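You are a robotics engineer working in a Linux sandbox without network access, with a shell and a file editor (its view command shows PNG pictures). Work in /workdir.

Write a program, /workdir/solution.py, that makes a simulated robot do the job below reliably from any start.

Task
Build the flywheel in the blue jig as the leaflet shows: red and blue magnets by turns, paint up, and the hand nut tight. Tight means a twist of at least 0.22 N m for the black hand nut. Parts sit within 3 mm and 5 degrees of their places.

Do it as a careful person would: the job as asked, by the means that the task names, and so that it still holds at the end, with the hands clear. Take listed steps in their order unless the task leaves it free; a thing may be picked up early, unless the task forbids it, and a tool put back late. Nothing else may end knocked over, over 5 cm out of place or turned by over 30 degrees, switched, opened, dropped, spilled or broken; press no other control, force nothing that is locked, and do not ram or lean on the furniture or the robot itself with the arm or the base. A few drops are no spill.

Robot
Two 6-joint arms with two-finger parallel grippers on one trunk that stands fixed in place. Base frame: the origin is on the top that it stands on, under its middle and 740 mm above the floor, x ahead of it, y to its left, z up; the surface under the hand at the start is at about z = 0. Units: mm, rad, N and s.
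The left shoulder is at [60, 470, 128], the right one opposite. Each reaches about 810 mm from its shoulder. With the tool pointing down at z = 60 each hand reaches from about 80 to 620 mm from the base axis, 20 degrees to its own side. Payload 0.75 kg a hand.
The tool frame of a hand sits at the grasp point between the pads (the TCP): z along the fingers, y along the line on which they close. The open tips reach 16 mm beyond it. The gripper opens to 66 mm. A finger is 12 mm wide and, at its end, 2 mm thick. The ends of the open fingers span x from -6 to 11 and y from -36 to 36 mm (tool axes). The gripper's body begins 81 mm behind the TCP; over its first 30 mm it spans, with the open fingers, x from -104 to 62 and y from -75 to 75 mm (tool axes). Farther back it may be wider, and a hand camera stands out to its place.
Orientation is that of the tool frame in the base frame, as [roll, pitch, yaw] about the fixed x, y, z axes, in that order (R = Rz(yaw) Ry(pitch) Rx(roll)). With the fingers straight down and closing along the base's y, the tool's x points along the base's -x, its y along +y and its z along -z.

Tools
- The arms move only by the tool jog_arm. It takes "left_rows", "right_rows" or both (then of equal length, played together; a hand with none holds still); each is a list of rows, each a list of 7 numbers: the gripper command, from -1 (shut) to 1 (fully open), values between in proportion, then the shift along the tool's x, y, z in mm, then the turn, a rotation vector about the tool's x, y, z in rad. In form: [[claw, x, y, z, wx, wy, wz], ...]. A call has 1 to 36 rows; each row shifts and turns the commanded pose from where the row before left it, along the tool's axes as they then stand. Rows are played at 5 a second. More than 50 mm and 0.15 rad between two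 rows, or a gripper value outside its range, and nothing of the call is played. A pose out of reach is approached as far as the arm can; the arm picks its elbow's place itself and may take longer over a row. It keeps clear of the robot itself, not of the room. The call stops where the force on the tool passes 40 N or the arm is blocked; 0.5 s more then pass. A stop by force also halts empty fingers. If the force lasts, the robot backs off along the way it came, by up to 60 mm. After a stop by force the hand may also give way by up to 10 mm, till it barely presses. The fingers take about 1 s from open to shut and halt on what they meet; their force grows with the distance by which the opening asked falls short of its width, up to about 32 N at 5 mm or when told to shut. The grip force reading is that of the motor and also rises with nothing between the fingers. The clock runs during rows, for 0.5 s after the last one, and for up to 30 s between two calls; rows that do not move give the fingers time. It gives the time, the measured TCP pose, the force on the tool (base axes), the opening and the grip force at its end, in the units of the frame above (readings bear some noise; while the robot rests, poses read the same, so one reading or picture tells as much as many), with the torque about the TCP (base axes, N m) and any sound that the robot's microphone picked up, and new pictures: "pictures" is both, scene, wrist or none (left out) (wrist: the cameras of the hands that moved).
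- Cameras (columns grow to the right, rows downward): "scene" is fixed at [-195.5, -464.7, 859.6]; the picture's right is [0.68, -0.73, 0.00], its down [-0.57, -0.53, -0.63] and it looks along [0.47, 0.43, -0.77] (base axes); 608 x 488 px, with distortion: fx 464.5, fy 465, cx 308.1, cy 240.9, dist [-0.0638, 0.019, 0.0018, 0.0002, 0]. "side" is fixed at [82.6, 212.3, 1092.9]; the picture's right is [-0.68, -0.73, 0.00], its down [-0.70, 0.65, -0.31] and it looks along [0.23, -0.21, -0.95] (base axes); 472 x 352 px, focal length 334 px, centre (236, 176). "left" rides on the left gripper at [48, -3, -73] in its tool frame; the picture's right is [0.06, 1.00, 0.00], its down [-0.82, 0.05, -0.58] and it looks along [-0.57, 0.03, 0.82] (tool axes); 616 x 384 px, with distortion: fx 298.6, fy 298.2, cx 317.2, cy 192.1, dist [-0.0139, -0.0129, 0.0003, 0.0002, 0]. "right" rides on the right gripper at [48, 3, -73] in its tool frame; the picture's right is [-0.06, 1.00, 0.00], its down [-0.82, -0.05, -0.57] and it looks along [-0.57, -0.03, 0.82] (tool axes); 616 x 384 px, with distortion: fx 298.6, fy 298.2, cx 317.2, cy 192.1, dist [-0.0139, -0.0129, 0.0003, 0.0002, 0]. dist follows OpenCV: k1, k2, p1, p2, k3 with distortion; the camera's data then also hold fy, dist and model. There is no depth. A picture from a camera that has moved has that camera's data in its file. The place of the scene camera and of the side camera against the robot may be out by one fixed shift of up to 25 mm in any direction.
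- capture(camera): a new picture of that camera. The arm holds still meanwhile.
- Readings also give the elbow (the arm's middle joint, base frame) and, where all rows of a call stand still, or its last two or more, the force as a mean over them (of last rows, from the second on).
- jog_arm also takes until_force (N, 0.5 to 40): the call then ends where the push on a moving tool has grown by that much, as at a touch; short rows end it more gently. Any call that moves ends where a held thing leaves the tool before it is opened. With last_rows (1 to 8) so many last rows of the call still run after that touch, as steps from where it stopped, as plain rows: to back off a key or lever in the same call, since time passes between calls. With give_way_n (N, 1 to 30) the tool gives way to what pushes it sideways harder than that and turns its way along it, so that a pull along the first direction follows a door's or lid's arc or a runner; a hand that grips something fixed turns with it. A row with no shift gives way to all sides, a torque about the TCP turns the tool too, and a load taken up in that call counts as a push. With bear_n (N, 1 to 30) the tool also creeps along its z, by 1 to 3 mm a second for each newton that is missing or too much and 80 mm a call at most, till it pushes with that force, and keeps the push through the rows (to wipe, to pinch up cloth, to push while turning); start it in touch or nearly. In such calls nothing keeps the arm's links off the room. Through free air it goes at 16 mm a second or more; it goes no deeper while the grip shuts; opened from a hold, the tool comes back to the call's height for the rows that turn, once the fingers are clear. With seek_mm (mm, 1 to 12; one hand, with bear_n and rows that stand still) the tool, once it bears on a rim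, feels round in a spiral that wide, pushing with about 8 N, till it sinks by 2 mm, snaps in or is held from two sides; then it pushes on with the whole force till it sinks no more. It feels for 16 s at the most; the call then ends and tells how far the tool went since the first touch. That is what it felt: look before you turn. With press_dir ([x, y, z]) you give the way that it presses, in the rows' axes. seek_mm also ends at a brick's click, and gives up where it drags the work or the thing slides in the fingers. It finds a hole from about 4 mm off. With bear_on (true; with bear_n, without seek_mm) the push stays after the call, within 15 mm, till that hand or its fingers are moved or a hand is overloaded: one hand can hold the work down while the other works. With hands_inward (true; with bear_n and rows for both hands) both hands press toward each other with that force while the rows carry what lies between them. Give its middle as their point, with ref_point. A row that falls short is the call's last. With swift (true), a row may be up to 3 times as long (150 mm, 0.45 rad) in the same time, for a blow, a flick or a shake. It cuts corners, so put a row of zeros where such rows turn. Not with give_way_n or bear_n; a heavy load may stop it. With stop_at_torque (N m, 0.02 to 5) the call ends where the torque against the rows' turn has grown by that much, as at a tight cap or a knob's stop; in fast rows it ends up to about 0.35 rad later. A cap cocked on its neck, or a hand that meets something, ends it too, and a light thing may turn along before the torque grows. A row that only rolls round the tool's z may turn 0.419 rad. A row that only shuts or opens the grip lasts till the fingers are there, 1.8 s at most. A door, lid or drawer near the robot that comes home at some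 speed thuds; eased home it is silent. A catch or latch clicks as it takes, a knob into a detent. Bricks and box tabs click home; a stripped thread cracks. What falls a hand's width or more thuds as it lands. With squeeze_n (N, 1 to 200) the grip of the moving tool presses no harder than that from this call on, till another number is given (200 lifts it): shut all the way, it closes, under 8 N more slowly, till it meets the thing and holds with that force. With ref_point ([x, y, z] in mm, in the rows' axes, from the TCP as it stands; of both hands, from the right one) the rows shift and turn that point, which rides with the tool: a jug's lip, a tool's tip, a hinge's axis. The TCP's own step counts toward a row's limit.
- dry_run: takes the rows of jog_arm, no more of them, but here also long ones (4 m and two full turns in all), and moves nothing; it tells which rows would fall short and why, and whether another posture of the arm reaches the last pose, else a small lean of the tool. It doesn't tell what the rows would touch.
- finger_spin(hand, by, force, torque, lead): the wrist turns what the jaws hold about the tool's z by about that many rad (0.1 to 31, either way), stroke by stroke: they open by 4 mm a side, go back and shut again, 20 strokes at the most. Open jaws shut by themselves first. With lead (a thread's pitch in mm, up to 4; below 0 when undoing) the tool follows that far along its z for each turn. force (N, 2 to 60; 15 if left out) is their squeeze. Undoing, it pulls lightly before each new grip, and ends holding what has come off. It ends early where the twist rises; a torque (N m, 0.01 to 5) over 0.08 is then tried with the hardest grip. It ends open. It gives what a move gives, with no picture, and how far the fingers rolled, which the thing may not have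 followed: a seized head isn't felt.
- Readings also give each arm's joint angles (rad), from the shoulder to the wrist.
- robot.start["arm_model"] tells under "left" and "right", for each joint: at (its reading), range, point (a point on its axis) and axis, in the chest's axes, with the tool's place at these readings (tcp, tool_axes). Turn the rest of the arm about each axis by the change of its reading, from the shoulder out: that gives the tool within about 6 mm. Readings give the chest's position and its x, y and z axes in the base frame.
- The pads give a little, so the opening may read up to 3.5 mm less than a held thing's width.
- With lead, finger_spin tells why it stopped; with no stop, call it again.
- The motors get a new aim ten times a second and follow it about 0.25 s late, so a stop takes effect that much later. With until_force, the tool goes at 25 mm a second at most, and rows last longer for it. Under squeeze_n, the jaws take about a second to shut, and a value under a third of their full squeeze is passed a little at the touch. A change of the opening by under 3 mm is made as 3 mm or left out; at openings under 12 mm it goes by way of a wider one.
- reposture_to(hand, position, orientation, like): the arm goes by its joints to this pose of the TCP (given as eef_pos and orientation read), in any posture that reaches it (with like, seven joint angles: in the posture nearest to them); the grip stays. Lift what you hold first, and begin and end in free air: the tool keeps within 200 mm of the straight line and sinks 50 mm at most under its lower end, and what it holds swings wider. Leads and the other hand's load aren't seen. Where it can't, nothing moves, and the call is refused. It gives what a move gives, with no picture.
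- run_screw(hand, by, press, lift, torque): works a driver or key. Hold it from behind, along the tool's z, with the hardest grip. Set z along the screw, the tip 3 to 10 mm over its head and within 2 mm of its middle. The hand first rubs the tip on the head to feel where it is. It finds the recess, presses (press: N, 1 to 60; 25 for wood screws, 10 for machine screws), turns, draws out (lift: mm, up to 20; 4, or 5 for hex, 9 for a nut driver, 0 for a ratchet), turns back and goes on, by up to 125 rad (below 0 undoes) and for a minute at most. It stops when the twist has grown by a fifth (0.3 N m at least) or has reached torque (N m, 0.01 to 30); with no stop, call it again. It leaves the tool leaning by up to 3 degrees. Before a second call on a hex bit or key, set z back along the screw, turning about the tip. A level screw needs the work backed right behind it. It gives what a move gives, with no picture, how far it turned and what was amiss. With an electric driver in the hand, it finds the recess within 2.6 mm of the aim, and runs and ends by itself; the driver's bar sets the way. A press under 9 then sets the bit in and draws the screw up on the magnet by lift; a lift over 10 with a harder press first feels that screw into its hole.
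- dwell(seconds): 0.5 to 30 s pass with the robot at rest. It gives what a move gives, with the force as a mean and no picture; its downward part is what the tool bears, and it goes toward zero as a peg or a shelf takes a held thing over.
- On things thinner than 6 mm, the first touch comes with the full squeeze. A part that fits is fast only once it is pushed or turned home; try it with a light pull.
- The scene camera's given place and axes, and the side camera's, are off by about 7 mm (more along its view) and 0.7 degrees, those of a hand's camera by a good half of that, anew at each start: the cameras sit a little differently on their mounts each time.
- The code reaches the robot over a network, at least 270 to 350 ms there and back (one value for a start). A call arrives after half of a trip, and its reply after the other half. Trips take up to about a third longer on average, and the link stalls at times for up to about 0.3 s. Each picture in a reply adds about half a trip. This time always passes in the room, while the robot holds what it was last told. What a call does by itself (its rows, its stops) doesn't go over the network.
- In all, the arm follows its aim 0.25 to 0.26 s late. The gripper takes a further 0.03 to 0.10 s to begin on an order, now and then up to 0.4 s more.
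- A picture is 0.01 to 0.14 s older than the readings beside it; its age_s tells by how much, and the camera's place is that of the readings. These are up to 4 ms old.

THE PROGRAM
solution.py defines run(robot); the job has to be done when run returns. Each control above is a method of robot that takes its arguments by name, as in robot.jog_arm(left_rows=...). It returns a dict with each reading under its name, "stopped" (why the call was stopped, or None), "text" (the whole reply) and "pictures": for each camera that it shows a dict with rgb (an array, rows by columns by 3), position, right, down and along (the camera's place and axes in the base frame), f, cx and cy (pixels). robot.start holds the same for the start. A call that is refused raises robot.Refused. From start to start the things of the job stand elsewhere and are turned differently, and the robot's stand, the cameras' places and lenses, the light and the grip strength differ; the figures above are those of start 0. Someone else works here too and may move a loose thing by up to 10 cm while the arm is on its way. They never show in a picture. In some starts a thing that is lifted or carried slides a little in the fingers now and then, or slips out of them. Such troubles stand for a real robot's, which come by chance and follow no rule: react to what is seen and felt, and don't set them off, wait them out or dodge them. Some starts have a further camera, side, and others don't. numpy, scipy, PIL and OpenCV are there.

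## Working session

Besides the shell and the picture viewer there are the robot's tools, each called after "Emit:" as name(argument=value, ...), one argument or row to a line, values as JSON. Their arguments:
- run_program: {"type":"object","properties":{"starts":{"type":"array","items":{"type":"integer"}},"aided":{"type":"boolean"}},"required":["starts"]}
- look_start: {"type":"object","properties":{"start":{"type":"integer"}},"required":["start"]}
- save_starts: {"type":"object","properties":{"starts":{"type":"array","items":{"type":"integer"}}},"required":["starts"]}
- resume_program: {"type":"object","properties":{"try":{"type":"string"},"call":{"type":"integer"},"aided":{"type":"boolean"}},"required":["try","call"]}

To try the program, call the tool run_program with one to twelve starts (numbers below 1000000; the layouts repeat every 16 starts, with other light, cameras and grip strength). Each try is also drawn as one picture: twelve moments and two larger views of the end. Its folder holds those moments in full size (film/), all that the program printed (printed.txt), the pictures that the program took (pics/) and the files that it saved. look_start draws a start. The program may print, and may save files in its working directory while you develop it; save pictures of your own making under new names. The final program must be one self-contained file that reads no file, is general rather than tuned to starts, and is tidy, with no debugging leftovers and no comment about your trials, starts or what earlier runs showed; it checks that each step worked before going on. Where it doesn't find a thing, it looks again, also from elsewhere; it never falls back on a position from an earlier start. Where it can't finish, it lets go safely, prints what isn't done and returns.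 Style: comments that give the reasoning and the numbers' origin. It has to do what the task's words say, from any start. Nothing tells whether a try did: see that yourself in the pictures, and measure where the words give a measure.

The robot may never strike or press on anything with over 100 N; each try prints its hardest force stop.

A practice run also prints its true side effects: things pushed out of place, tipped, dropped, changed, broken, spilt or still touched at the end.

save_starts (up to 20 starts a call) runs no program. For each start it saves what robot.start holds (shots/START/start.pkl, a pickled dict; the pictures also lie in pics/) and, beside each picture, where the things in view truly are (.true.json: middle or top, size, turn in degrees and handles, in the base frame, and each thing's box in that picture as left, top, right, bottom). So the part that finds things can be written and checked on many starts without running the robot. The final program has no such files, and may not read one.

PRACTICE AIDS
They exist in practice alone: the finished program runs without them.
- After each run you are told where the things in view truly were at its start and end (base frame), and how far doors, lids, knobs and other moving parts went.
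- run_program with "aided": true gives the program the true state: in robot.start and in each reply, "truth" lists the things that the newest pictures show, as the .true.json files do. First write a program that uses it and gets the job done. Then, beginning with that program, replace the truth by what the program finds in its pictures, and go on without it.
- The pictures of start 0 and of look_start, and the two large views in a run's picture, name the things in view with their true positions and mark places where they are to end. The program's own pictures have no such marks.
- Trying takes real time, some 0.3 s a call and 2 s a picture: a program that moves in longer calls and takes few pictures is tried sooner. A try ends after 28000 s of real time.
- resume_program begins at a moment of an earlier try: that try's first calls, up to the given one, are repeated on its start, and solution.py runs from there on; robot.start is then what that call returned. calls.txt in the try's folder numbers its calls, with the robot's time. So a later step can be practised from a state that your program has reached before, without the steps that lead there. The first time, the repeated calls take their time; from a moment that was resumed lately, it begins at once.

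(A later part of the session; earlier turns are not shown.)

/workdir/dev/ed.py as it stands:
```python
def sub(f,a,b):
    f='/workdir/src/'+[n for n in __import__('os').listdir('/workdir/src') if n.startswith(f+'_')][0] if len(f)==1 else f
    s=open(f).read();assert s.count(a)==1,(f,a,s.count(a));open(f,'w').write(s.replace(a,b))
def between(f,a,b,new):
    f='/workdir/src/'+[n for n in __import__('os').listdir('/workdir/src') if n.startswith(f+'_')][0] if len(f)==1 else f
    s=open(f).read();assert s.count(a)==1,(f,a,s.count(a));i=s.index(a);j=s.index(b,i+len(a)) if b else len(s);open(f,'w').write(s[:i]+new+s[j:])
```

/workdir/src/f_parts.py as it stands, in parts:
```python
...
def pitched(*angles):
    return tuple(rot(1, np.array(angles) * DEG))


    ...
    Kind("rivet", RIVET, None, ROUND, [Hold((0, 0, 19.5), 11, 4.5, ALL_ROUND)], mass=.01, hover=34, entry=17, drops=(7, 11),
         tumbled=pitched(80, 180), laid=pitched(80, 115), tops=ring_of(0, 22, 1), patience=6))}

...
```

```bash
cd /workdir/dev; export OMP_NUM_THREADS=1; python3 - <<E
from ed import *
sub('f',"laid=pitched(80, 115)","laid=pitched(80, 115, 130)")
E
python3 hops.py rivet 24 1 2>&1 | cut -c1-200; python3 hops.py "red magnet" 16 2 2>&1 | cut -c1-200
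```

```text
4 (456.4 -406.3 22.0 t180.0 h0.0) d402 room 54 r 9.2 t130|r 6.8 t0|r seat 0.8 lean 10 4s
7 (34.4 -78.6 22.0 t180.0 h0.0) d392 room 34 r 10.9 t115|r 6.2 t0|r seat 0.3 lean 0 4s
13 (433.2 -186.1 22.0 t180.0 h0.0) d469 room 11 r 12.1 t115|r 6.2 t0|r seat 0.0 lean 0 4s
7 (480.3 -157.0 2.3 t80.0 h67.1) d533 room 15 r 4.4 t80|r 6.2 t0|r seat 0.3 lean 0 1s
9 (135.6 -344.5 22.0 t180.0 h0.0) d146 room 29 NONE 1s
6 (230.3 -308.9 22.0 t180.0 h0.0) d234 room 23 r 8.4 t130|r 5.7 t0|r seat 0.1 lean 0 3s
12 (367.6 -484.1 2.3 t80.0 h-91.5) d308 room 38 r 5.8 t0|r seat 0.0 lean 0 2s
12 (230.4 -70.6 22.0 t180.0 h0.0) d434 room 16 r 8.6 t130|r 5.8 t0|r seat 0.1 lean 0 4s
5 (443.9 -288.8 2.3 t80.0 h-16.2) d433 room 30 r 5.7 t0|r seat 0.0 lean 0 1s
11 (310.6 -378.0 2.3 t80.0 h138.5) d262 room 25 r 6.1 t0|r seat 0.1 lean 0 1s
4 (332.6 -116.3 22.0 t180.0 h0.0) d447 room 10 r 12.9 t130|r 6.8 t0|r seat 0.8 lean 10 5s
15 (297.7 -38.8 2.3 t80.0 h165.4) d490 room 16 NONE 1s
0 (553.8 -380.8 2.3 t80.0 h163.5) d492 room 35 r 8.5 t0|r seat 0.4 lean 0 1s
8 (200.4 -361.0 2.3 t80.0 h124.3) d179 room 53 r 6.9 t0|r seat 0.1 lean 0 1s
2 (145.6 -240.5 2.3 t80.0 h160.9) d245 room 52 r 5.6 t0|r seat 0.0 lean 0 1s
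13 (512.3 -311.1 2.3 t80.0 h112.0) d479 room 48 r 6.1 t0|r seat 0.1 lean 0 1s
9 (440.8 -318.2 2.3 t80.0 h47.1) d420 room 16 r 6.5 t0|r seat 0.0 lean 0 1s
1 (467.9 -68.3 2.3 t80.0 h136.4) d572 room 21 l 5.5 t0|r seat 0.1 lean 0 1s
11 (482.0 -237.6 2.3 t80.0 h23.6) d493 room 31 r 3.1 t80|r 5.8 t0|r seat 0.0 lean 0 2s
1 (192.1 -412.6 22.0 t180.0 h0.0) d144 room 27 r 13.0 t115|l 5.8 t0|r seat 0.1 lean 0 2s
3 (349.3 13.4 2.3 t80.0 h41.4) d574 room 64 l 6.0 t115|l 7.4 t0|r seat 1.0 lean 10 2s
12 (102.8 -221.7 2.3 t80.0 h-16.3) d251 room 12 NONE 1s
11 (529.0 -220.5 2.3 t80.0 h165.2) d523 room 24 r 6.4 t0|r seat 0.0 lean 0 1s
8 (464.5 -311.8 22.0 t180.0 h0.0) d434 room 34 r 7.2 t130|r 6.1 t0|r seat 0.1 lean 0 3s
1 (354.2 -417.4 3.0 t90.0 h76.6) d304 room 18 r 9.7 t90|l 8.6 t0|r seat 0.0 lean 0 1s
1 (415.8 -115.9 3.0 t90.0 h-17.3) d508 room 62 r 9.0 t90|l 8.8 t0|r seat 0.3 lean 0 1s
14 (514.1 -367.4 5.4 t90.0 h85.2) d462 room 44 r 8.6 t0|r seat 0.1 lean 0 0s
0 (172.1 -322.4 3.0 t90.0 h-175.8) d178 room 70 r 3.9 t90|r 8.6 t0|r seat 0.1 lean 0 1s
5 (397.0 -50.2 5.4 t90.0 h-123.6) d550 room 47 r 3.6 t90|r 9.1 t0|r seat 0.3 lean 10 1s
7 (476.8 -201.2 24.0 t180.0 h0.0) d495 room 21 r 10.2 t110|r 9.5 t0|r seat 0.9 lean 10 2s
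13 (234.6 -361.6 3.0 t90.0 h132.3) d204 room 44 r 9.4 t0|r seat 0.1 lean 0 0s
2 (443.4 -427.9 3.0 t90.0 h-32.4) d395 room 24 r 3.0 t90|r 8.2 t0|r seat 0.1 lean 0 1s
6 (580.9 -553.5 3.0 t90.0 h-124.3) d523 room 36 r 8.3 t0|r seat 0.1 lean 0 0s
8 (137.7 -271.7 24.0 t180.0 h0.0) d214 room 31 r 8.1 t110|r 8.6 t0|r seat 0.1 lean 0 1s
1 (191.4 -440.4 3.0 t90.0 h29.9) d146 room 25 r 9.7 t90|l 8.6 t0|r seat 0.0 lean 0 1s
2 (83.2 -239.8 3.0 t90.0 h134.7) d239 room 62 r 8.6 t0|r seat 0.1 lean 0 0s
4 (469.6 -327.3 5.4 t90.0 h-171.2) d446 room 62 r 6.5 t90|r 9.5 t0|r seat 0.3 lean 0 1s
0 (271.4 -381.5 5.4 t90.0 h54.7) d219 room 33 r 3.3 t90|r 8.8 t0|r seat 0.2 lean 0 1s
1 (27.6 -86.1 5.4 t90.0 h-92.0) d397 room 27 NONE 1s
3 (345.8 -13.6 3.0 t90.0 h-87.2) d529 room 53 r 9.1 t0|r seat 0.5 lean 0 0s
```

```bash
cd /workdir; sed -n 1,400p src/i_job.py
```

```text
# --------------------------------------------------------------------- job

# Paces in mm a row: an empty hand, a laden one, near things, and into a fit.
BRISK, LADEN, NEAR, GENTLE = 46, 32, 14, 6
# Where a part is tried, aside of where its fit seems to be (mm). The fits' mouths catch it
# from 0.7 to 1.5 mm off, and the arm lands about 0.7 mm from its aim.
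PECKS = np.vstack([np.zeros((3, 2)), ring_of(1, 0, 6)[[0, 3, 1, 4, 2, 5], :2], np.zeros((3, 2))])
# The nut's thread (mm a turn), and the wrist's range for a stroke.
LEAD, STROKE_START, STROKE_END = 1.25, -2.25, 2.75
# The twist to reach, in N m: the 0.22 that is asked for, the wrist's friction of up to 0.15, and a margin.
TIGHT = .55


def nearer_hands(point):
    return sorted(SIDE, key=lambda hand: norm(SHOULDER[hand] - point))


class Worker:
    """Moves and looks with one arm at a time, while the other waits out of the way."""

    def __init__(self, robot):
        self.robot, self.rig = robot, Rig(robot)
        self.bench = Bench(self.rig.calibration)
        self.planner = Planner(self.rig.calibration, self.bench)
        self.hand, self.parked = "left", set()
        self.held = None
        self.gripped = None  # the held part's fit when it was last seen to move in the fingers

    @property
    def arm(self):
        return self.rig.arms[self.hand]

    def tool(self):
        return self.rig.tool(self.hand)

    def move(self, poses, pace, **options):
        self.rig.straight(self.hand, poses, pace, **options)

    def travel(self, goal, opening=None, look=False):
        points = swept_points(max(self.arm.opening, opening or 0), self.held)
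        path = self.planner.route(self.hand, self.tool(), goal, points)
        self.parked.discard(self.hand)
        self.rig.follow(self.hand, path, LADEN if self.held else BRISK, opening, look)

    def withdraw(self):
        """Rises straight up till the hand, with its fingers open, and its load are over all that is near."""
        tool, points = self.tool(), swept_points(FULL_OPENING, self.held)
        tops = [apply(pose, shape.corners)[:, 2].max() for shape, pose in self.bench.obstacles()
                if shape.distance(apply(inverse(pose), tool[:3, 3] * (1, 1, 0) + UP)) < 40]
        level = min(max(tops, default=0), STUD_TOP + 10) + 12
        self.rig.follow(self.hand, self.planner.raised(self.hand, tool, points, max(level, 40)), NEAR)

    def park(self):
        """Before its own shoulder a hand is beyond the other's reach."""
        if self.hand not in self.parked:
            self.travel(shift(*SHOULDER[self.hand][:2]) @ shift(240, 0, 200) @ downward(0, 0), FULL_OPENING)
            self.parked.add(self.hand)

    def use(self, hand):
        if hand != self.hand:
            self.park()
            self.hand = hand

    def look_at(self, points, distance, like=None, **wishes):
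        like = self.tool() if like is None else like
        tool = self.planner.view_pose(self.hand, np.reshape(points, (-1, 3)), distance, like, **wishes)
        if tool is None:
            raise Trouble("there is no place to look from")
        self.travel(tool, FULL_OPENING, look=True)
        return self.rig.view

    def sweep(self, hand, points, weights, height, least):
        """Yields views of the table, each time the one that shows most of the weighted points for the way
        to it, till none shows `least`. What has been seen loses its weight."""
        self.use(hand)
        picture, tools = self.rig.look(hand).picture, self.planner.lookouts(hand, height)
        cameras = tools @ self.rig.calibration.mount(hand)
        local = apply(inverse(cameras), points)
        uv = picture.pixels(local)
        # A rivet can be made out from up to 130 mm farther than straight below the camera.
        shown = (picture.inside(uv, 20) & (sample(cv2.erode(picture.free, np.ones((25, 25))), uv) > 0)
                 & (norm(local) < height + 200) & (local[..., 2] > 0))
        joints = self.rig.calibration.joints(hand, tools)
        while True:
            gains = shown @ weights
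            best = (gains / (1.5 + (abs(joints - self.arm.q) * (2, 2, 2, 1, 1, 1)).max(1))).argmax()
            if gains[best] < least:
                return
            with suppress(Trouble):
                self.travel(tools[best], FULL_OPENING, look=True)
                weights[shown[best]] *= .5 * self.bench.hidden(points[shown[best]], cameras[best, :3, 3]) + .03
                yield self.rig.view
            shown[best] = False


class Surveyor(Worker):
    """Finds the jig, calibrates the arms on it and finds the parts."""

    def find_jig(self):
        pictures = self.robot.start["pictures"]
        for hand in SIDE:
            if not self.rig.place_camera(hand, pictures[hand]):
                self.use(hand)
                self.park()
                self.rig.place_camera(hand, self.rig.look(hand).data)
        fixed = [name for name in ("scene", "side") if name in pictures]
        support, pose = max((self.bench.spot_jig(Picture(pictures[name])) for name in fixed), key=lambda f: f[0])
        if support < .6:
            for hand in SIDE:
                self.use(hand)
                self.park()
            support, pose = max((self.bench.spot_jig(Picture(self.robot.capture(camera=name)["pictures"][name]))
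                                 for name in fixed), key=lambda f: f[0])
        if support < .5:
            raise Defeat("the jig wasn't found")
        self.bench.add_fixture("jig", JIG, pose)

    def calibrate(self, hand, turns_and_pitches):
        """Views of the jig with the wrist turned and pitched in several ways tell the joints' errors apart."""
        self.use(hand)
        views, good = [], 0
        for count, (turn, pitch) in enumerate(np.array(turns_and_pitches * 2) * DEG):
            if count >= len(turns_and_pitches) and good > 2:
                break
            middle = apply(self.bench.jig(), JIG.middle)
            bearing = np.arctan2(*(middle - SHOULDER[hand])[1::-1])
            with suppress(Trouble):
                views.append(self.look_at(middle, 210, downward(bearing + turn, pitch)))
                good += self.bench.measure(views[-1], "jig")
        if good < 2:
            raise Defeat(f"the {hand} arm couldn't be calibrated")
        return views

    def table_points(self):
        points = apply(self.bench.jig(), grid(*(np.arange(*ends, 30) for ends in AREA.T), [10]))
        return points[clearance(shift(*points.T), np.zeros((1, 4)), self.bench.furniture(), -50) > 0]

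    def survey(self):
        bench = self.bench
        self.find_jig()
        views = self.calibrate("right", [(0, -5), (50, 25), (110, 0), (-40, 20), (-100, 0)])
        for aside in (0, -90, 90):
            if bench.leaflet is None:
                with suppress(Trouble):
                    views.append(self.look_at(apply(bench.jig(), (185, aside, 20)), 300, downward(0, 25 * DEG)))
                    bench.find_leaflet(views[-1:])
        points = self.table_points()
        weights = np.ones(len(points))
        for hand in ("right", "left"):
            if hand == "left":
                views += self.calibrate("left", [(0, 0), (-60, 10), (60, 10)])
            for view in self.sweep(hand, points, weights, 170, 9):
                bench.measure(view, "jig")
                views.append(view)
            if hand == "right":
                for name, shape in (("magnet rack", MAGNET_RACK), ("rivet rack", RIVET_RACK)):
                    bench.find_rack(views, name, shape)
                    for view in views if name in bench.fixtures else ():
                        bench.measure(view, name)
                        view.picture.forget()
        self.rig.calibration.fix("jig")
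        log("survey", len(views), "views; jig", pose_text(bench.jig()), [(n, pose_text(inverse(bench.jig()) @ p)) for n, p in zip("mr", [p for _, p in bench.racks()])], "leaflet", None if bench.leaflet is None else pose_text(inverse(bench.jig()) @ bench.leaflet))  #DEV
        for kind in KINDS.values():
            bench.scan(views, kind, sum(len(step.seats) for step in STEPS if step.name == kind.name))
        log_parts(self)  #DEV

    def refit(self, view, part, poses, reach, lean=1, turn=6):
        """The best fit of a loose part from these poses. Far from the jig the calibration may be out by
        some mm in height, which the apparent size of the large parts shows."""
        kind = part.kind
        sighting = view.update().sighting(kind.shape, self.bench.screens(part.middle(), part))
        pose = sighting.search(poses, reach)[0][1]
        fit = sighting.best(shift(z=[-3, 0, 3] if kind.large else [0]) @ pose, 4, spread(2, 1 + kind.large, lean, turn))
        if turn > 2:
            fit.pose = kind.turned(sighting, fit.pose)
        log("   fit", kind.name, "%.2f = %.2f %.2f, %.2f" % (fit.mark, fit.likeness, fit.support, fit.seen), pose_text(fit.pose), pose_text(difference(part.pose, fit.pose, kind.shape.middle)))  #DEV
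        snap("fit %s t%.0f" % (kind.name, tilt(fit.pose) / DEG), sighting, fit.pose)  #DEV
        return fit

    def guesses(self, view, part):
        """Yields a fit for each way that a part may rest, the usual ones first, with how much it counts."""
        kind, fits = part.kind, []
        reach = 14 + .2 * kind.shape.radius
        for attitude in (None, *kind.tumbled):
            for poses in self.bench.standings(kind, part.middle(), attitude):
                fits.append(self.refit(view, part, poses, reach))
                yield fits[-1], 1 if attitude is None else .9
        fits.append(self.refit(view, part, [part.pose], reach))
        yield fits[-1], .85
        for fit in sorted(fits, key=lambda f: -f.mark)[:2]:
            yield self.refit(view, part, kind.leaning(fit.pose), 8, lean=5), .8

    def examine(self, part, like=None):
        """Looks closely at a loose part and fits it anew; returns whether it is there. Where one
        view leaves a doubt, a second one settles it, as a wrong guess has the wrong parallax."""
        distance, guesses = 125 + part.kind.shape.radius, []
        view = self.look_at(part.middle(), distance, like, but=part)
        for fit, weight in self.guesses(view, part):
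            if not self.bench.possible(part.kind, fit.pose, part):
                continue
            if weight == 1 and fit.mark > .45:
                part.pose, part.likeness = fit.pose, 1 + fit.mark
                return True
            guesses.append((fit.mark * weight, weight, fit.pose))
        guesses = sorted(guesses, key=lambda guess: -guess[0])[:4]
        if not guesses or guesses[0][0] < .12:
            return False
        middle = apply(guesses[0][2], part.kind.shape.middle)
        view = self.look_at(middle, distance, but=part, slant=25 * DEG, unlike=[view.picture.pose])
        fits = [self.refit(view, part, [pose], 2.5, 1 if weight > .8 else 3, 2) for _, weight, pose in guesses]
        marks = [np.sqrt(first * fit.mark * weight) for (first, weight, _), fit in zip(guesses, fits)]
        log("   marks", np.array(marks))  #DEV
        if max(marks) > .2:
            part.pose, part.likeness = fits[np.argmax(marks)].pose, 1 + max(marks)
        return max(marks) > .2

    def confirm(self, parts):
        """Takes the first of these finds that a closer look bears out into the list of loose parts."""
        for part in parts:
            log("  found", part.kind.name, "%.2f" % part.likeness, pose_text(part.pose))  #DEV
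            with suppress(Trouble):
                if self.examine(part):
                    self.bench.loose.append(part)
                    return True
            self.bench.mistaken.append(part)
        return False

    def search(self, kind, near, radius):
        """Searches the table within about that radius of a point for one more part of the kind."""
        log("SEARCH", kind.name, near, radius)  #DEV
        points, bench = self.table_points(), self.bench
        weights = np.exp(-.5 * (norm(points - near) / radius) ** 4)
        for hand in sorted(SIDE, key=lambda hand: norm(SHOULDER[hand] - near) - 200 * (hand == self.hand)):
            views, candidates = [], []
            for view in self.sweep(hand, points, weights, 130, 1.5) if weights.sum() > 6 else ():
                views.append(view)
                new = bench.candidates(view, kind, thorough=True)
                candidates += new
                if self.confirm(bench.judge(kind, [c for c in new if c[0] > .58], views)[:1]):
                    return True
            if self.confirm(bench.judge(kind, candidates, views)[:2 + len(views) // 4]):
                return True
        return False


class Handler(Surveyor):
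    """Takes parts up and puts them down."""

    def sense(self, anew=False):
        """The held part's fit in the newest picture, and whether it has slid or swung in the fingers.
        What lies behind it has edges too, so only a clearly better fit counts as such a change."""
        held, kind = self.held, self.held.kind
        sighting = self.rig.view.update().in_hand(kind.shape, self.bench.screens(apply(self.tool(), held.middle())))
        loose = np.array([1, .3, 1, (2 + 2 * kind.large) * DEG, 3 * DEG, 3 * DEG])
        fit, changed = sighting.refine(held.pose, loose if anew else loose / 2, self.gripped.pose, COARSE[3:]), anew
        if anew or fit.support < self.gripped.support - .1:
            def shifted(swings, slides):
                pads = shift(PAD_MIDDLE, 0, TIP - 3)
                return sighting.best([pads @ shift(z=z) @ rot(1, a * DEG) @ rot(0, b * DEG) @ inverse(pads) @ held.pose
                                      for a, b, z in grid(swings, held.hold.tips, slides)], 4, loose)

            others = [shifted(range(-12, 13, 4), [0])]
            if fit.support < .5:  # it may have slid, or swung far round between the pads
                others.append(shifted(range(-6, 7, 6) if held.hold.round_axis else range(-78, 79, 6), [0, 5]))
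            other = max(others, key=lambda f: f.evidence)
            log("    searched %.2f %.0f vs %.2f %.0f" % (other.support, other.evidence, fit.support, fit.evidence), pose_text(difference(held.pose, other.pose, kind.shape.middle)), level=2)  #DEV
            if other.evidence > fit.evidence + 6 and other.support > fit.support + .05:
                fit, changed = other, True
            # A magnet shows little but its top, and less of that once it has slid, so the share of its edges decides.
            for slide in (3, 6) if kind.name.endswith("magnet") and fit.support < .75 else ():
                other = shifted(range(-18, 19, 6), [slide])
                if other.support > max(fit.support + .15, .78):
                    fit, changed = other, True
        log("   feel %.2f %.2f" % (fit.support, fit.seen), pose_text(difference(held.pose, fit.pose, kind.shape.middle)), "*" * changed)  #DEV
        snap("feel " + kind.name, sighting, fit.pose)  #DEV
        return (fit, changed) if fit.support > .35 else (Fit(held.pose), False)

    def feel(self, anew=False):
        """Notes how the held part, hanging free, sits in the fingers."""
        fit, changed = self.sense(anew)
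        self.held.pose = fit.pose
        if changed:
            self.gripped = fit

    def closes_on(self, hold):
        width = self.rig.grip(self.hand, 0)
        log("   grip %.1f of %.1f" % (width, hold.width))  #DEV
        return hold.fits(width)

    def pick(self, part, plan):
        kind, grasp = part.kind, part.pose @ plan.grip
        part.shunned += (grasp,)
        rise = part.corners()[:, 2].max() + 10 - apply(grasp, hand_points(plan.opening))[:, 2].min()
        self.travel(shift(z=rise) @ grasp, plan.opening, look=True)
        fit = self.refit(self.rig.view, part, [part.pose], 5, turn=2)
        if fit.mark < .1:
            raise Trouble(f"the {kind.name} has gone")
        part.pose = fit.pose
        grasp = part.pose @ plan.grip
        self.move([shift(z=rise - 4) @ grasp, grasp], NEAR, touching=True)
        for allowed in (1.3, 2):
            miss = difference(self.tool(), grasp, (0, 0, TIP))[:3]
            log("   at", miss)  #DEV
            if norm(miss) > 5:
                raise Trouble("the fingers met something")
            if norm(miss) > allowed:
                self.move(grasp, NEAR, touching=True)
        part.misses += 1
        if not self.closes_on(plan.hold):
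            raise Trouble(f"the fingers didn't close on the {kind.name}")
        # The pads centre the part along their closing line.
        in_hand = inverse(self.tool()) @ part.pose
        in_hand = shift(y=(inverse(plan.grip) - in_hand)[1] @ np.r_[plan.grip[:3, 3], 1]) @ in_hand
        held = Part(kind, in_hand, tries=part.tries, hold=plan.hold)
        self.arm.load = [(5, held.middle(), kind.mass)]
        # It counts as held only once it has come up; what is stuck, or fixed, is let go again.
        self.move(shift(z=28) @ self.tool(), NEAR, look=True)
        self.bench.loose.remove(part)
        self.held, self.gripped = held, Fit(in_hand, np.ones(1))
        self.feel(anew=True)

    def release(self, extra=0.):
        opening, self.held, self.arm.load = self.held.hold.width + RELEASE + .5 + extra, None, []
        self.rig.grip(self.hand, opening)
        self.withdraw()

    def aim(self, pose):
        """The tool's pose that puts the held part there."""
        return pose @ inverse(self.held.pose)

    def put_down(self, pose):
        held = self.held
        self.travel(self.aim(shift(z=15) @ pose), look=True)
        self.feel()
        # Aiming a little too low makes sure that the part stands before it is let go; a small one would swing.
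        self.move([self.aim(shift(z=z) @ pose) for z in (8, -2 if held.kind.large else -.5)], GENTLE, touching=True)
        log("   put down", pose_text(difference(pose, self.tool() @ held.pose)))  #DEV
        self.bench.loose.append(Part(held.kind, shift(*(self.tool() @ held.pose - pose)[:2, 3]) @ pose, 2, held.tries))
        self.release(10)

    def lay_down(self):
        """Puts the held part on a free place: upright, else on its side, else as it hangs in the fingers."""
        held, kind = self.held, self.held.kind
        for attitude in (None, *kind.laid):
            for plan in self.planner.stagings(self.hand, held, attitude):
                return self.put_down(plan.spot)
        for spot in self.planner.free_spots([self.hand], kind.shape.bound + 15):
            tool = downward(np.arctan2(*(spot - SHOULDER[self.hand])[1::-1]), 0)
            lowest = apply(tool, np.vstack([held.corners(), hand_points(0)]))[:, 2].min()
            return self.put_down(shift(*(spot - apply(tool, held.middle()))[:2], 1 - lowest) @ tool @ held.pose)
        raise Defeat(f"there is no room to put the {kind.name} down")


class Fitter(Handler):
    """Sets parts into the jig and checks them there."""

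    def sight_jig(self, but=None):
        """Where the jig is by the newest picture, for the arm as it stands now, and what else may hide things in it."""
        view, bench = self.rig.view.update(), self.bench
        screens = [(self.held.kind.shape, view.tool @ self.held.pose)] if self.held else []
        sighting, fit = bench.sight(view, "jig", screens + ([(but.kind.shape, bench.jig() @ but.pose)] if but else []), but)
        log("   jig %.2f %.2f" % (fit.support, fit.seen), pose_text(difference(bench.jig(), fit.pose, (0, 0, 45))))  #DEV
        snap("jig", sighting, fit.pose)  #DEV
        return fit.pose if fit.support > .4 else bench.jig()

    def in_jig(self, jig, part):
        """A part that has been set in, as the newest picture shows it in the frame of that pose of the jig."""
        view = self.rig.view
        screens = [(self.held.kind.shape, inverse(jig) @ view.tool @ self.held.pose)] if self.held else []
        return Sighting(view.picture, inverse(jig) @ view.picture.pose, part.kind.shape, self.bench.assembly(part) + screens)

    def sight_seat(self, step):
        """Measures the held part, the jig, and the part that guides the held one, which has some play and
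        may have been pushed round. Returns the jig's pose."""
        self.feel()
        jig, guide = self.sight_jig(), self.bench.guide(step)
        if guide:
            sighting = self.in_jig(jig, guide)
            # A rib's ridge and eaves look alike and lie 3 degrees apart, so a clearly better fit aside wins.
            angles = np.array([0, -1.5, 1.5, -3, 3, -4.5, 4.5, -6, 6][:9 if guide.kind.name == "cage" else 1]) * DEG
            fits = [sighting.refine(pose, spread(.15, .3, .05, 1), tolerances=COARSE[4:]) for pose in guide.pose @ rot(2, angles)]
            fit = max(fits, key=lambda f: f.evidence + 3 * (f is fits[0]))
            log("   guide %.2f %.2f" % (fit.support, fit.seen), pose_text(difference(guide.seat, fit.pose)))  #DEV
            snap("guide", sighting, fit.pose)  #DEV
            if fit.support > .45:
                guide.settle(fit.pose)
        return jig

    def release_height(self, place):
        """How far over its seat the held part is let go. A finger that opens against a rim
        kicks the work, so it gets 3.5 mm of room, which is twice what the arm may be off by."""
        heights = np.arange(0, self.held.kind.drops[-1] + .1, .5)
        rooms = clearance(self.aim(shift(z=heights) @ place), swept_points(self.held.hold.width + RELEASE), self.bench.built())
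        log("   room %.1f" % rooms.max())  #DEV
        return heights[np.argmax(rooms >= min(3.5, rooms.max()))]

    def approach(self, place):
        """Comes to 6 mm over the fit from well above it. The part then goes sideways only while it is clear,
```

```bash
cd /workdir; sed -n 401,800p src/i_job.py
```

```text
        and each joint's play is taken up the same way as on the last stretch."""
        entry, height = self.held.kind.entry, difference(place, self.tool() @ self.held.pose)[2]
        rise = max(entry + 14 - height, 0)
        self.move([shift(z=rise) @ self.tool()] * int(rise > 2)
                  + [self.aim(shift(z=z) @ place) for z in (height + rise - 5, entry + 6)], NEAR, look=True)

    def depth(self, place):
        """How far the held part, which may be tipped by what it touches, still is over its seat."""
        pose = inverse(place) @ self.tool() @ self.sense()[0].pose
        log("   depth %.1f" % self.held.kind.rise(pose), pose_text(difference(np.eye(4), pose)))  #DEV
        return self.held.kind.rise(pose) if tilt(pose) < 10 * DEG else np.inf

    def enter(self, place):
        """Lowers the held part into the mouth of its fit; returns whether it went in. The soft arm presses
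        with a few newtons only where it doesn't. The nut is turned on the stud, which helps it find the thread."""
        entry, spins = self.held.kind.entry, self.held.hold.spins
        heights = entry + 2.5, entry - 4.5 if entry > 8 else -1
        self.move([self.aim(shift(z=z) @ place) for z in heights], GENTLE, touching=True, look=not spins)
        start = self.arm.q[5]
        if spins:
            self.rig.roll(self.hand, STROKE_END - start, LEAD, look=True, stop_at_torque=.3)
        entered = self.depth(place) < entry - 1.5
        if spins and not entered:
            self.rig.roll(self.hand, start - self.arm.q[5], LEAD)
        return entered

    def sink(self, place):
        """Takes the held part on down as far as the fingers can; returns whether it got there."""
        height = self.release_height(place)
        for push in (0 if height else 1, 3):
            self.move(self.aim(shift(z=height - push) @ place), GENTLE, touching=True, look=True)
            log("   sink to", height)  #DEV
            depth = self.depth(place)
            if depth < height + 3.5:
                if height:  # the arm eases off, so that it doesn't spring when the fingers open
                    self.move(shift(z=max(height - depth, 0)) @ self.tool(), GENTLE, touching=True)
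                return True
        return False

    def insert(self, step, seat):
        """Sets the held part in. Where it sits up on an edge, it is lifted and tried again."""
        held, kind, bench = self.held, self.held.kind, self.bench
        self.travel(self.aim(bench.jig() @ shift(z=kind.hover) @ bench.offset(step) @ seat), look=True)
        held.seat = seat
        for attempt in range(2 * len(PECKS)):
            jig = self.sight_seat(step)
            place = jig @ bench.offset(step) @ seat
            miss = difference(place, self.tool() @ held.pose)
            log("   over", pose_text(miss))  #DEV
            if norm(miss[3:]) > 10 * DEG or held.misses >= kind.patience:
                break
            if attempt and norm(miss[:2]) < 3 and norm(miss[3:]) < 3 * DEG and miss[2] > kind.entry + 2.5:
                aside = shift(*PECKS[held.misses % len(PECKS)])
                # Once it is in, it is steered to the leaflet's place, which takes its guide round with it.
                inner = jig @ shift(*bench.offset(step)[:2, 3]) @ seat
                if self.enter(aside @ place) and (held.hold.spins or kind.entry < 8 or self.sink(aside @ inner)):
                    bench.seated.append(Part(kind, bench.offset(step) @ seat, tries=held.tries, seat=seat))
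                    return self.release()
                held.misses += 1
            self.approach(place)
        raise Trouble(f"the {kind.name} won't go in")

    def inspect(self, part):
        """Looks at a part that has been set in, from the side so that its height shows. Returns the jig's pose."""
        corners = part.kind.shape.corners
        top = corners[corners[:, 2] > corners[:, 2].max() - 1]
        view = self.look_at(apply(self.bench.jig() @ part.pose, top[::1 + len(top) // 10]), 130 + part.kind.shape.radius,
                            but=part, slant=38 * DEG, unlike=part.shunned)
        part.shunned += (view.picture.pose,)
        return self.sight_jig(part)

    def review(self, jig):
        """A jolt can throw a small part out again, so one that the newest picture doesn't bear out is checked anew."""
        for part in self.bench.seated:
            if part.checked and part.kind.tumbled:
                sighting = self.in_jig(jig, part)
                shown = sighting.usable(sighting.drawn(part.pose, sighting.edges(part.pose))[0]).sum()
                if shown > 22 and sighting.slide(part.pose, 1.2)[0] < .33:
                    log("REVIEW", part.kind.name, pose_text(part.seat), "%d %.2f" % (shown, sighting.slide(part.pose, 1.2)[0]))  #DEV
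                    part.checked, part.firm, part.misses = False, False, 0

    def check(self, part):
        """The part's fit in its seat, and the best one for it standing proud or askew."""
        kind, jig = part.kind, self.inspect(part)
        if len(part.shunned) == 1:
            self.review(jig)
        sighting = self.in_jig(jig, part)
        seated = sighting.refine(part.pose, spread(.45, .4, .3, 2), tolerances=COARSE[4:])
        seated.likeness = sighting.slide(seated.pose, .1)[0]
        poses = [*shift(z=np.arange(3, kind.entry + 3, 2)) @ part.pose]
        if kind.large:
            poses += [*(shift(z=[0, kind.entry / 2])[:, None] @ kind.leaning(part.pose, (3, 6, 10))).reshape(-1, 4, 4)]
        proud = sighting.best(poses, 1.5, spread(.7, 1.5, 2.5, 3))
        log("   check seated %.2f = %.2f %.2f, %.2f" % (seated.mark, seated.likeness, seated.support, seated.seen), pose_text(difference(part.seat, seated.pose)), "proud %.2f = %.2f %.2f" % (proud.mark, proud.likeness, proud.support), pose_text(difference(part.seat, proud.pose)))  #DEV
        snap("check " + kind.name, sighting, seated.pose)  #DEV
        snap("check proud", sighting, proud.pose)  #DEV
        return seated, proud

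    def press(self, part, pose):
        """Presses a part home with the shut fingers, where it stands highest in that pose.
        Returns whether they got down to where its top belongs."""
        kind = part.kind
        top = kind.tops[apply(pose, kind.tops)[:, 2].argmax()]
        tool = self.planner.press_pose(self.hand, apply(self.bench.jig() @ part.pose, top), part)
        if tool is None:
            return False
        height = max(apply(pose, top)[2] - apply(part.pose, top)[2], 0)
        self.travel(shift(z=max(height, kind.entry) + 10) @ tool, 0, look=True)
        tool = self.sight_jig(part) @ inverse(self.bench.jig()) @ tool
        self.move(shift(z=height + 5) @ tool, NEAR, touching=True)
        # Going 5 mm beyond what the fingers touch presses with 5 to 15 N.
        for _ in range(8):
            goal = max(height - 5, -3.5)
            self.move(shift(z=goal) @ tool, GENTLE, touching=True)
            height = difference(tool, self.tool(), (PAD_MIDDLE, 0, TIP))[2]
            log("   pressed to %.1f of %.1f" % (height, goal))  #DEV
            if goal < -3 or height > goal + 3.5:
                break
        self.withdraw()
        return height < 1.8

    def take_out(self, part, fit):
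        """Counts a part that isn't in its seat as loose again."""
        log("TAKE OUT", part.kind.name)  #DEV
        self.bench.seated.remove(part)
        if fit.mark > .2:
            self.bench.loose.append(Part(part.kind, self.bench.jig() @ fit.pose, 9, part.tries))
        else:
            self.search(part.kind, self.bench.jig()[:3, 3], 120)

    def settle(self, part):
        """Makes sure that a part which has been let go sits in its seat."""
        seated, proud = self.check(part)
        better = proud.mark > 1.15 * seated.mark and part.kind.rise(inverse(part.seat) @ proud.pose) > 3
        # An empty hole passes for a rivet with up to 0.12. The larger parts' edges are fainter, but they can be felt.
        least = .2 if part.kind.tumbled else .08 if part.firm else .15
        if seated.mark > least and (part.firm or not better):
            part.settle(seated.pose)
            part.checked = True
        elif part.misses < 2:
            part.misses += 1
            part.firm = part.firm or self.press(part, proud.pose if better else part.pose)
        elif part.kind.name == "nut":
            raise Defeat("the nut is tight, but doesn't seem to be down on the bar")
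        else:
            self.take_out(part, proud)

    def stroke_start(self, tools):
        """Of these poses of the tool, the one from which the wrist can turn farthest."""
        angles = self.rig.calibration.joints(self.hand, tools)[:, 5]
        best = abs(angles - STROKE_START).argmin()
        return best, angles[best]

    def tighten(self):
        """Turns on in small steps till the twist is reached; returns whether it was."""
        for count in range(30):
            self.rig.roll(self.hand, .025)
            log("   twist %.2f q6 %.3f" % (self.arm.twist, self.arm.q[5]), level=2)  #DEV
            if self.arm.twist > TIGHT:
                return True
            if self.arm.q[5] > 3 or count > 12 and self.arm.twist < .2:
                break
        return False

    def screw(self, nut):
        """Runs the nut down the stud stroke by stroke, each time gripped in two of its notches, and tightens it."""
        kind, hold, sighting = nut.kind, nut.kind.holds[0], self.in_jig(self.inspect(nut), nut)
        poses = shift(z=np.arange(0, 14, 2))[:, None] @ nut.seat @ turns(6, 60 * DEG)
        fit = sighting.best(poses.reshape(-1, 4, 4), 1.5, spread(.5, 1.5, 1.5, 5))
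        log("   nut %.2f" % fit.mark, pose_text(difference(nut.seat, fit.pose)))  #DEV
        snap("nut", sighting, fit.pose)  #DEV
        if fit.mark < .12 or fit.pose[2, 3] > nut.seat[2, 3] + kind.entry + 1:
            nut.misses += 1
            return self.take_out(nut, fit) if nut.misses > 1 else None
        nut.pose, jig = shift(z=fit.pose[2, 3]) @ rot(2, heading(fit.pose)), self.bench.jig()
        # The thread is six turns long, which makes eight strokes.
        for stroke in range(12):
            grips = inverse(jig) @ hold_poses(hold, Part(kind, jig @ nut.pose), None)
            best, start = self.stroke_start(jig @ grips)
            if stroke:
                self.rig.roll(self.hand, start - self.arm.q[5])
            else:
                self.travel(jig @ shift(z=24) @ grips[best], hold.width + 13, look=True)
                jig = self.sight_jig()
            self.move([jig @ shift(z=z) @ grips[best] for z in ([0] if stroke else [18, 0])], NEAR, touching=True)
            log("   stroke", stroke, pose_text(difference(jig @ grips[best], self.tool())), "nut %.1f" % (nut.pose[2, 3] - nut.seat[2, 3]))  #DEV
            if not self.closes_on(hold):
                raise Trouble("the fingers didn't close on the nut")
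            start, left = self.arm.q[5], nut.pose[2, 3] - nut.seat[2, 3]
            # Near the end the wrist goes slower, as the stop comes late.
            if self.rig.roll(self.hand, STROKE_END - start, LEAD, pace=1 if left > 3 else .5, stop_at_torque=.15):
                nut.firm = self.tighten()
            turn = self.arm.q[5] - start
            down = left if nut.firm else min(LEAD * turn / (2 * np.pi), left)
            nut.pose = shift(z=-down) @ rot(2, -turn) @ nut.pose
            log("   turned %.2f" % turn, "twist %.2f" % self.arm.twist)  #DEV
            self.rig.grip(self.hand, hold.width + 13)
            if nut.firm:
                break
        self.withdraw()


class Builder(Fitter):
    """Follows the leaflet."""

    def seating(self, part, seats, hands):
        """The best plan that takes a part straight into a seat, or None."""
        kind = part.kind
        order = np.arange(len(seats)) // kind.symmetry * (.6 if kind.name == "rivet" else 0)
        goals = (self.bench.jig() @ shift(z=kind.drops)[:, None] @ seats).reshape(-1, 4, 4)
        costs = grid(1.5 * np.arange(len(kind.drops)), order).sum(1)
        plans = [self.planner.plan(hand, part, self.planner.grips(hand, part, True), goals, costs) for hand in hands]
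        return min((plan for plan in plans if plan), key=lambda plan: plan.cost + (plan.hand == "left"), default=None)

    def staging(self, part, seats, hands):
        """The best plan that stands a part on the table, where a new grip can take it into a seat, or None."""
        found = []
        for hand in hands:
            for plan in islice(self.planner.stagings(hand, part), 5):
                staged = Part(part.kind, plan.spot)
                with self.bench.without(part):
                    onward = self.seating(staged, seats, SIDE)
                if onward:
                    plan.cost += onward.cost
                    found.append(plan)
                if sum(plan.hand == hand for plan in found) > 1:
                    break
        return min(found, key=lambda plan: plan.cost, default=None)

    def choose(self, part, seats, hands):
        """The plan for a part, or None. A detour has to be much easier than the straight way."""
        direct = self.seating(part, seats, hands)
        if direct and direct.cost < 4 + 3 * part.tries:
            return direct
        detour = self.staging(part, seats, hands)
        if not direct and not detour and not part.hold:
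            # What can't be stood up at once, as when it is upside down, is first laid on its side.
            plans = (plan for hand in hands for attitude in part.kind.laid for plan in self.planner.stagings(hand, part, attitude))
            return next(plans, None)
        return detour if detour and (not direct or detour.cost < direct.cost + 1 - 3 * part.tries) else direct

    def fetch(self, step):
        """Takes up a part for the step, if it is where it was last seen."""
        kind, bench = KINDS[step.name], self.bench
        parts = [part for part in bench.loose if part.kind is kind]
        if not parts and bench.doubtful[kind.name]:
            part = bench.doubtful[kind.name].pop(0)
            self.use(nearer_hands(part.middle())[0])
            self.confirm([part])
            return
        if not parts:
            for _ in range(2):
                if self.search(kind, bench.jig()[:3, 3], 600):
                    return
                bench.mistaken = []
            raise Defeat(f"no {kind.name} was found")
        part = max(parts, key=lambda p: p.likeness - len(p.shunned) / 3)
        seats = bench.offset(step) @ bench.free_seats(step)
        hands = nearer_hands(part.middle())
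        plan = self.choose(part, seats, hands)
        log("PART", kind.name, "%.2f" % part.likeness, pose_text(part.pose), plan and (plan.hand, round(float(plan.cost), 1)))  #DEV
        self.use(plan.hand if plan else hands[0])
        if part.misses > 2 or not self.examine(part, part.pose @ plan.grip if plan else None):
            # It was a stain, or someone has moved it, by 100 mm at most.
            bench.loose.remove(part)
            bench.mistaken.append(part)
            self.search(kind, part.middle(), 120)
            return
        part.tries += 1
        plan = self.choose(part, seats, [self.hand])
        if not plan:
            part.misses, part.likeness = part.misses + 1, .2
            raise Trouble(f"the {kind.name} can't be reached")
        log("   plan cost %.1f" % plan.cost, "lean %.0f" % (180 - tilt(part.pose @ plan.grip) / DEG), "opening", plan.opening, "goal", plan.goal if plan.spot is None else pose_text(plan.spot))  #DEV
        self.pick(part, plan)

    def deliver(self, step):
        """Sets the held part in, or puts it down for a better grip."""
        held, seats = self.held, self.bench.free_seats(step)
        plan = held.misses < held.kind.patience and self.choose(held, self.bench.offset(step) @ seats, [self.hand])
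        log("   deliver", plan and ("cost %.1f" % plan.cost, pose_text(seats[plan.goal % len(seats)]) if plan.spot is None else "spot " + pose_text(plan.spot)))  #DEV
        if not plan:
            self.lay_down()
        elif plan.spot is not None:
            self.put_down(plan.spot)
        elif held.hold.spins:
            self.insert(step, seats[self.stroke_start(self.aim(self.bench.jig() @ seats))[0]])
        else:
            self.insert(step, seats[plan.goal % len(seats)])

    def recover(self):
        """Gets the hand clear after a trouble, and keeps hold of the part if it is still there."""
        held, where = self.held, self.tool()[:3, 3] * (1, 1, 0)
        if held and self.rig.grip(self.hand, 0) > max(held.hold.width - 4.5, .8):
            held.seat = None
            self.withdraw()
            self.rig.look(self.hand)
            return self.feel(anew=True)
        self.held, self.arm.load = None, []
        if held and held.seat is not None:  # it fell over its seat, and may well be in it
            self.bench.seated.append(Part(held.kind, held.seat, tries=held.tries, seat=held.seat))
        if not held and not self.arm.asked and self.arm.opening > .8:
            self.rig.grip(self.hand, self.arm.opening + 2 * RELEASE)
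        self.withdraw()
        if held and held.seat is None:
            self.search(held.kind, where, 120)

    def next_step(self):
        """The held part's step, else the first that is unfinished, else None."""
        busy = [self.held] if self.held else [part for part in self.bench.seated if not part.checked]
        return next((step for step in STEPS if any(part.kind.name == step.name for part in busy)
                     or not self.held and len(self.bench.free_seats(step))), None)

    def advance(self, step):
        """Does the next thing that the step needs."""
        unchecked = next((part for part in self.bench.seated if not part.checked), None)
        if self.held:
            self.deliver(step)
        elif unchecked is None:
            self.fetch(step)
        elif unchecked.kind.name == "nut" and not unchecked.firm:
            self.screw(unchecked)
        else:
            self.settle(unchecked)

    def build(self):
        # A part that goes in at once takes three rounds: to fetch, deliver and check it.
        rounds, troubled = {step.name: 10 * len(step.seats) + 20 for step in STEPS}, False
        while step := self.next_step():
            rounds[step.name] -= 1
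            if rounds[step.name] < 0:
                raise Defeat(f"the {step.name} couldn't be set in")
            dev_checkpoint(self, troubled)  #DEV
            try:
                if troubled:
                    troubled = False
                    self.recover()
                else:
                    self.advance(step)
            except Trouble as trouble:  #DEV
                dev_trouble(trouble)  #DEV
                troubled = True  #DEV
            except Trouble:
                troubled = True
            except (ValueError, IndexError, TypeError, AttributeError, KeyError, NameError, np.linalg.LinAlgError):  #DEV
                dev_trouble("CRASH " + traceback.format_exc())  #DEV
                troubled = True  #DEV

    def finish(self):
        """Puts down what is still held, and takes the hand clear."""
        for _ in range(3):
            with suppress(Trouble, Defeat):
                if self.held or not self.arm.asked:
                    self.recover()
                if self.held:
                    self.lay_down()
                self.withdraw()
                return self.park()

    def missing(self):
        counts = {step.name: len(step.seats) - sum(p.checked and p.kind.name == step.name for p in self.bench.seated) for step in STEPS}
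        return ", ".join(f"{count} x {name}" for name, count in counts.items() if count)


def run(robot):
    robot = dev_wrap(robot)  #DEV
    builder = Builder(robot)
    try:
        if not dev_resume(builder):  #DEV
            builder.survey()  #DEV
        builder.survey()  #FINAL
        builder.build()
        print("The flywheel is built and the nut is tight.")
    except (Trouble, Defeat) as trouble:
        print(f"Not done, because {trouble}. Not in place: {builder.missing()}.")
    finally:
        builder.finish()
        dev_end(builder)  #DEV
```

```bash
cd /workdir/dev; export OMP_NUM_THREADS=1; cat fuzz.py | head -70; for s in 1 2; do timeout 250 python3 fuzz.py $s 120 2>&1 | tail -8 | cut -c1-220; done
```

```text
"""fuzz.py SEED SECONDS: runs the job against a dummy robot with random outcomes, to find crashes"""
from plan2 import *
import traceback,random,collections
from replay import records
seed,T=int(sys.argv[1]),float(sys.argv[2]);rnd=random.Random(seed)
def dev_checkpoint(*a): pass
def dev_trouble(t): TR[str(t)]+=1
def log_parts(*a): pass
TR=collections.Counter()
import core;core.__dict__.update(dev_checkpoint=dev_checkpoint,dev_trouble=dev_trouble,log_parts=log_parts,pose_text=pose_text)
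PICS=[]
for i,(n,k,r) in enumerate(records('014_start8')):
    if i and r.get('pictures') and i%6==0: PICS.append(next(iter(r['pictures'].values())))
class Out(BaseException): pass
class Dummy:
    class Refused(Exception): pass
    def __init__(s,start): s.start=start;s.r={k:v for k,v in start.items() if k!='pictures'};s.n=0;s.cmd={h:read_pose(start,h) for h in SIDE}
    def jog_arm(s,pictures=None,stop_at_torque=None,**kw):
        s.n+=1
        if s.n>s.limit or time.time()>END: raise Out
        (k,rows),=kw.items();h=k[:-5];assert 1<=len(rows)<=36
        for row in rows:
            assert np.isfinite(row).all() and norm(np.array(row[1:4]))<=50 and (norm(np.array(row[4:]))<=.15 or norm(np.array(row[4:6]))==0 and abs(row[6])<.419),row
            s.cmd[h]=s.cmd[h]@nudged(np.eye(4),np.array(row[1:]))
        arm=job.rig.arms[h];q=solve_joints(h,s.cmd[h]);sag,play=arm.yielding(q);M=forward(h,q+sag-getattr(arm,'way',0)*play)
        r=dict(s.r);r[h+'_eef_pos']=M[:3,3];r[h+'_orientation']=Rotation.from_matrix(M[:3,:3]).as_euler('xyz');w=(rows[-1][0]+1)*33
        if w==0:
            f=sys._getframe();hold=job.held and job.held.hold
            while f and not hold: hold=f.f_locals.get('hold') if f.f_code.co_name=='closes_on' else None;f=f.f_back
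            w=hold.width-1 if hold and rnd.random()>BAD/2 else 0
        r[h+'_grip_width']=w;r[h+'_moment']=[0,0,rnd.choice([0,.3,.6])];r['stopped']=None;r['text']=''
        if stop_at_torque and rnd.random()<.2: r['stopped']='torque'
        elif rnd.random()<BAD/10: r['stopped']='force';s.cmd[h]=M
        s.r=dict(r);r['pictures']={h:rnd.choice(PICS)} if pictures else {}
        return r
_refine,_slide=Sighting.refine,Sighting.slide
def refine(s,pose,sigma,prior=None,tolerances=FINE):
    fit=_refine(s,pose,sigma,prior,tolerances[:1]);fit.pose=pose
    if rnd.random()>BAD: fit.support,fit.seen=.9,.9
    return fit
def slide(s,pose,reach):
    l,p=_slide(s,pose,reach) if rnd.random()<.02 else (.1,pose)
    return (.7 if LUCK[0] else l),pose
_search=Sighting.search
def search(s,poses,reach,keep=1):
    LUCK[0]=rnd.random()>BAD;return _search(s,list(poses)[:3],reach,keep)
Sighting.refine,Sighting.slide,Sighting.search=refine,slide,search;LUCK=[True]
hit=set()
def tracer(frame,event,arg):
    if not frame.f_code.co_filename.endswith(('i_job.py','g_bench.py','h_planner.py')): return None
    def line(frame,event,arg): hit.add((frame.f_code.co_filename,frame.f_lineno));return line
    return line
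sys.settrace(tracer)
END=time.time()+T;ALL=list(STEPS);seen=set()
while time.time()<END:
    s=rnd.randrange(16);job,_=bench_job(s);job.robot=job.rig.robot=rb=Dummy(load(s)['start']);BAD=rnd.choice([0,.1,.3,.6]);rb.limit=70
    k=rnd.choice(list(range(9))+[8,8]);b=job.bench
    for step in ALL[:k]:
        b.loose=[p for p in b.loose if p.kind.name!=step.name];b.seated+=[Part(KINDS[step.name],x,seat=x,checked=True,firm=True) for x in step.seats]
    try:
        try: job.build();print('built',s,k,BAD,rb.n)
        except Defeat as e: print('defeat',s,k,BAD,e,job.missing())
        except Out: pass
        rb.limit+=30;job.finish()
    except Out: pass
    except Exception:
        t=traceback.format_exc()
        if t[-300:] not in seen: seen.add(t[-300:]);print(t[-1500:])
sys.settrace(None);print(TR)
pickle.dump(hit,open(f'/tmp/hit{seed}.pkl','wb'))
  File "/workdir/dev/fuzz.py", line 23, in jog_arm
    assert np.isfinite(row).all() and norm(np.array(row[1:4]))<=50 and (norm(np.array(row[4:]))<=.15 or norm(np.array(row[4:6]))==0 and abs(row[6])<.419),row
           ^^^^^^^^^^^^^^^^^^^^^^^^^^^^^^^^^^^^^^^^^^^^^^^^^^^^^^^^^^^^^^^^^^^^^^^^^^^^^^^^^^^^^^^^^^^^^^^^^^^^^^^^^^^^^^^^^^^^^^^^^^^^^^^^^^^^^^^^^^^^^^
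AssertionError: [1.0, -2.711071032065064, 3.394747143401162, 0.4931844269125918, 0.028366217122632868, 0.03587419601620526, 0.1430915425879184]

built 2 6 0 60
built 6 7 0 39
Counter({'the arm stopped: force': 30, 'the blue magnet has gone': 12, 'the rivet has gone': 10, 'the red magnet has gone': 8, "the fingers didn't close on the rivet": 4, 'the nut has gone': 3, "the nut won't go in": 2, 
    reply = self.robot.jog_arm(**{hand + "_rows": rows[first:first + 36]}, **shown, **stops)
  File "/workdir/dev/fuzz.py", line 23, in jog_arm
    assert np.isfinite(row).all() and norm(np.array(row[1:4]))<=50 and (norm(np.array(row[4:]))<=.15 or norm(np.array(row[4:6]))==0 and abs(row[6])<.419),row
           ^^^^^^^^^^^^^^^^^^^^^^^^^^^^^^^^^^^^^^^^^^^^^^^^^^^^^^^^^^^^^^^^^^^^^^^^^^^^^^^^^^^^^^^^^^^^^^^^^^^^^^^^^^^^^^^^^^^^^^^^^^^^^^^^^^^^^^^^^^^^^^
AssertionError: [-1.0, -12.43325924062944, -10.201101439799828, -9.36056666565608, 0.02690759381825005, -0.022368842061776466, 0.14717508240822014]

built 4 8 0.1 47
Counter({'the arm stopped: force': 28, 'the rivet has gone': 7, 'the red magnet has gone': 7, 'the hub has gone': 4, 'the nut has gone': 3, "the fingers didn't close on the red magnet": 3, 'the cup has gone': 2, "the fin
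```

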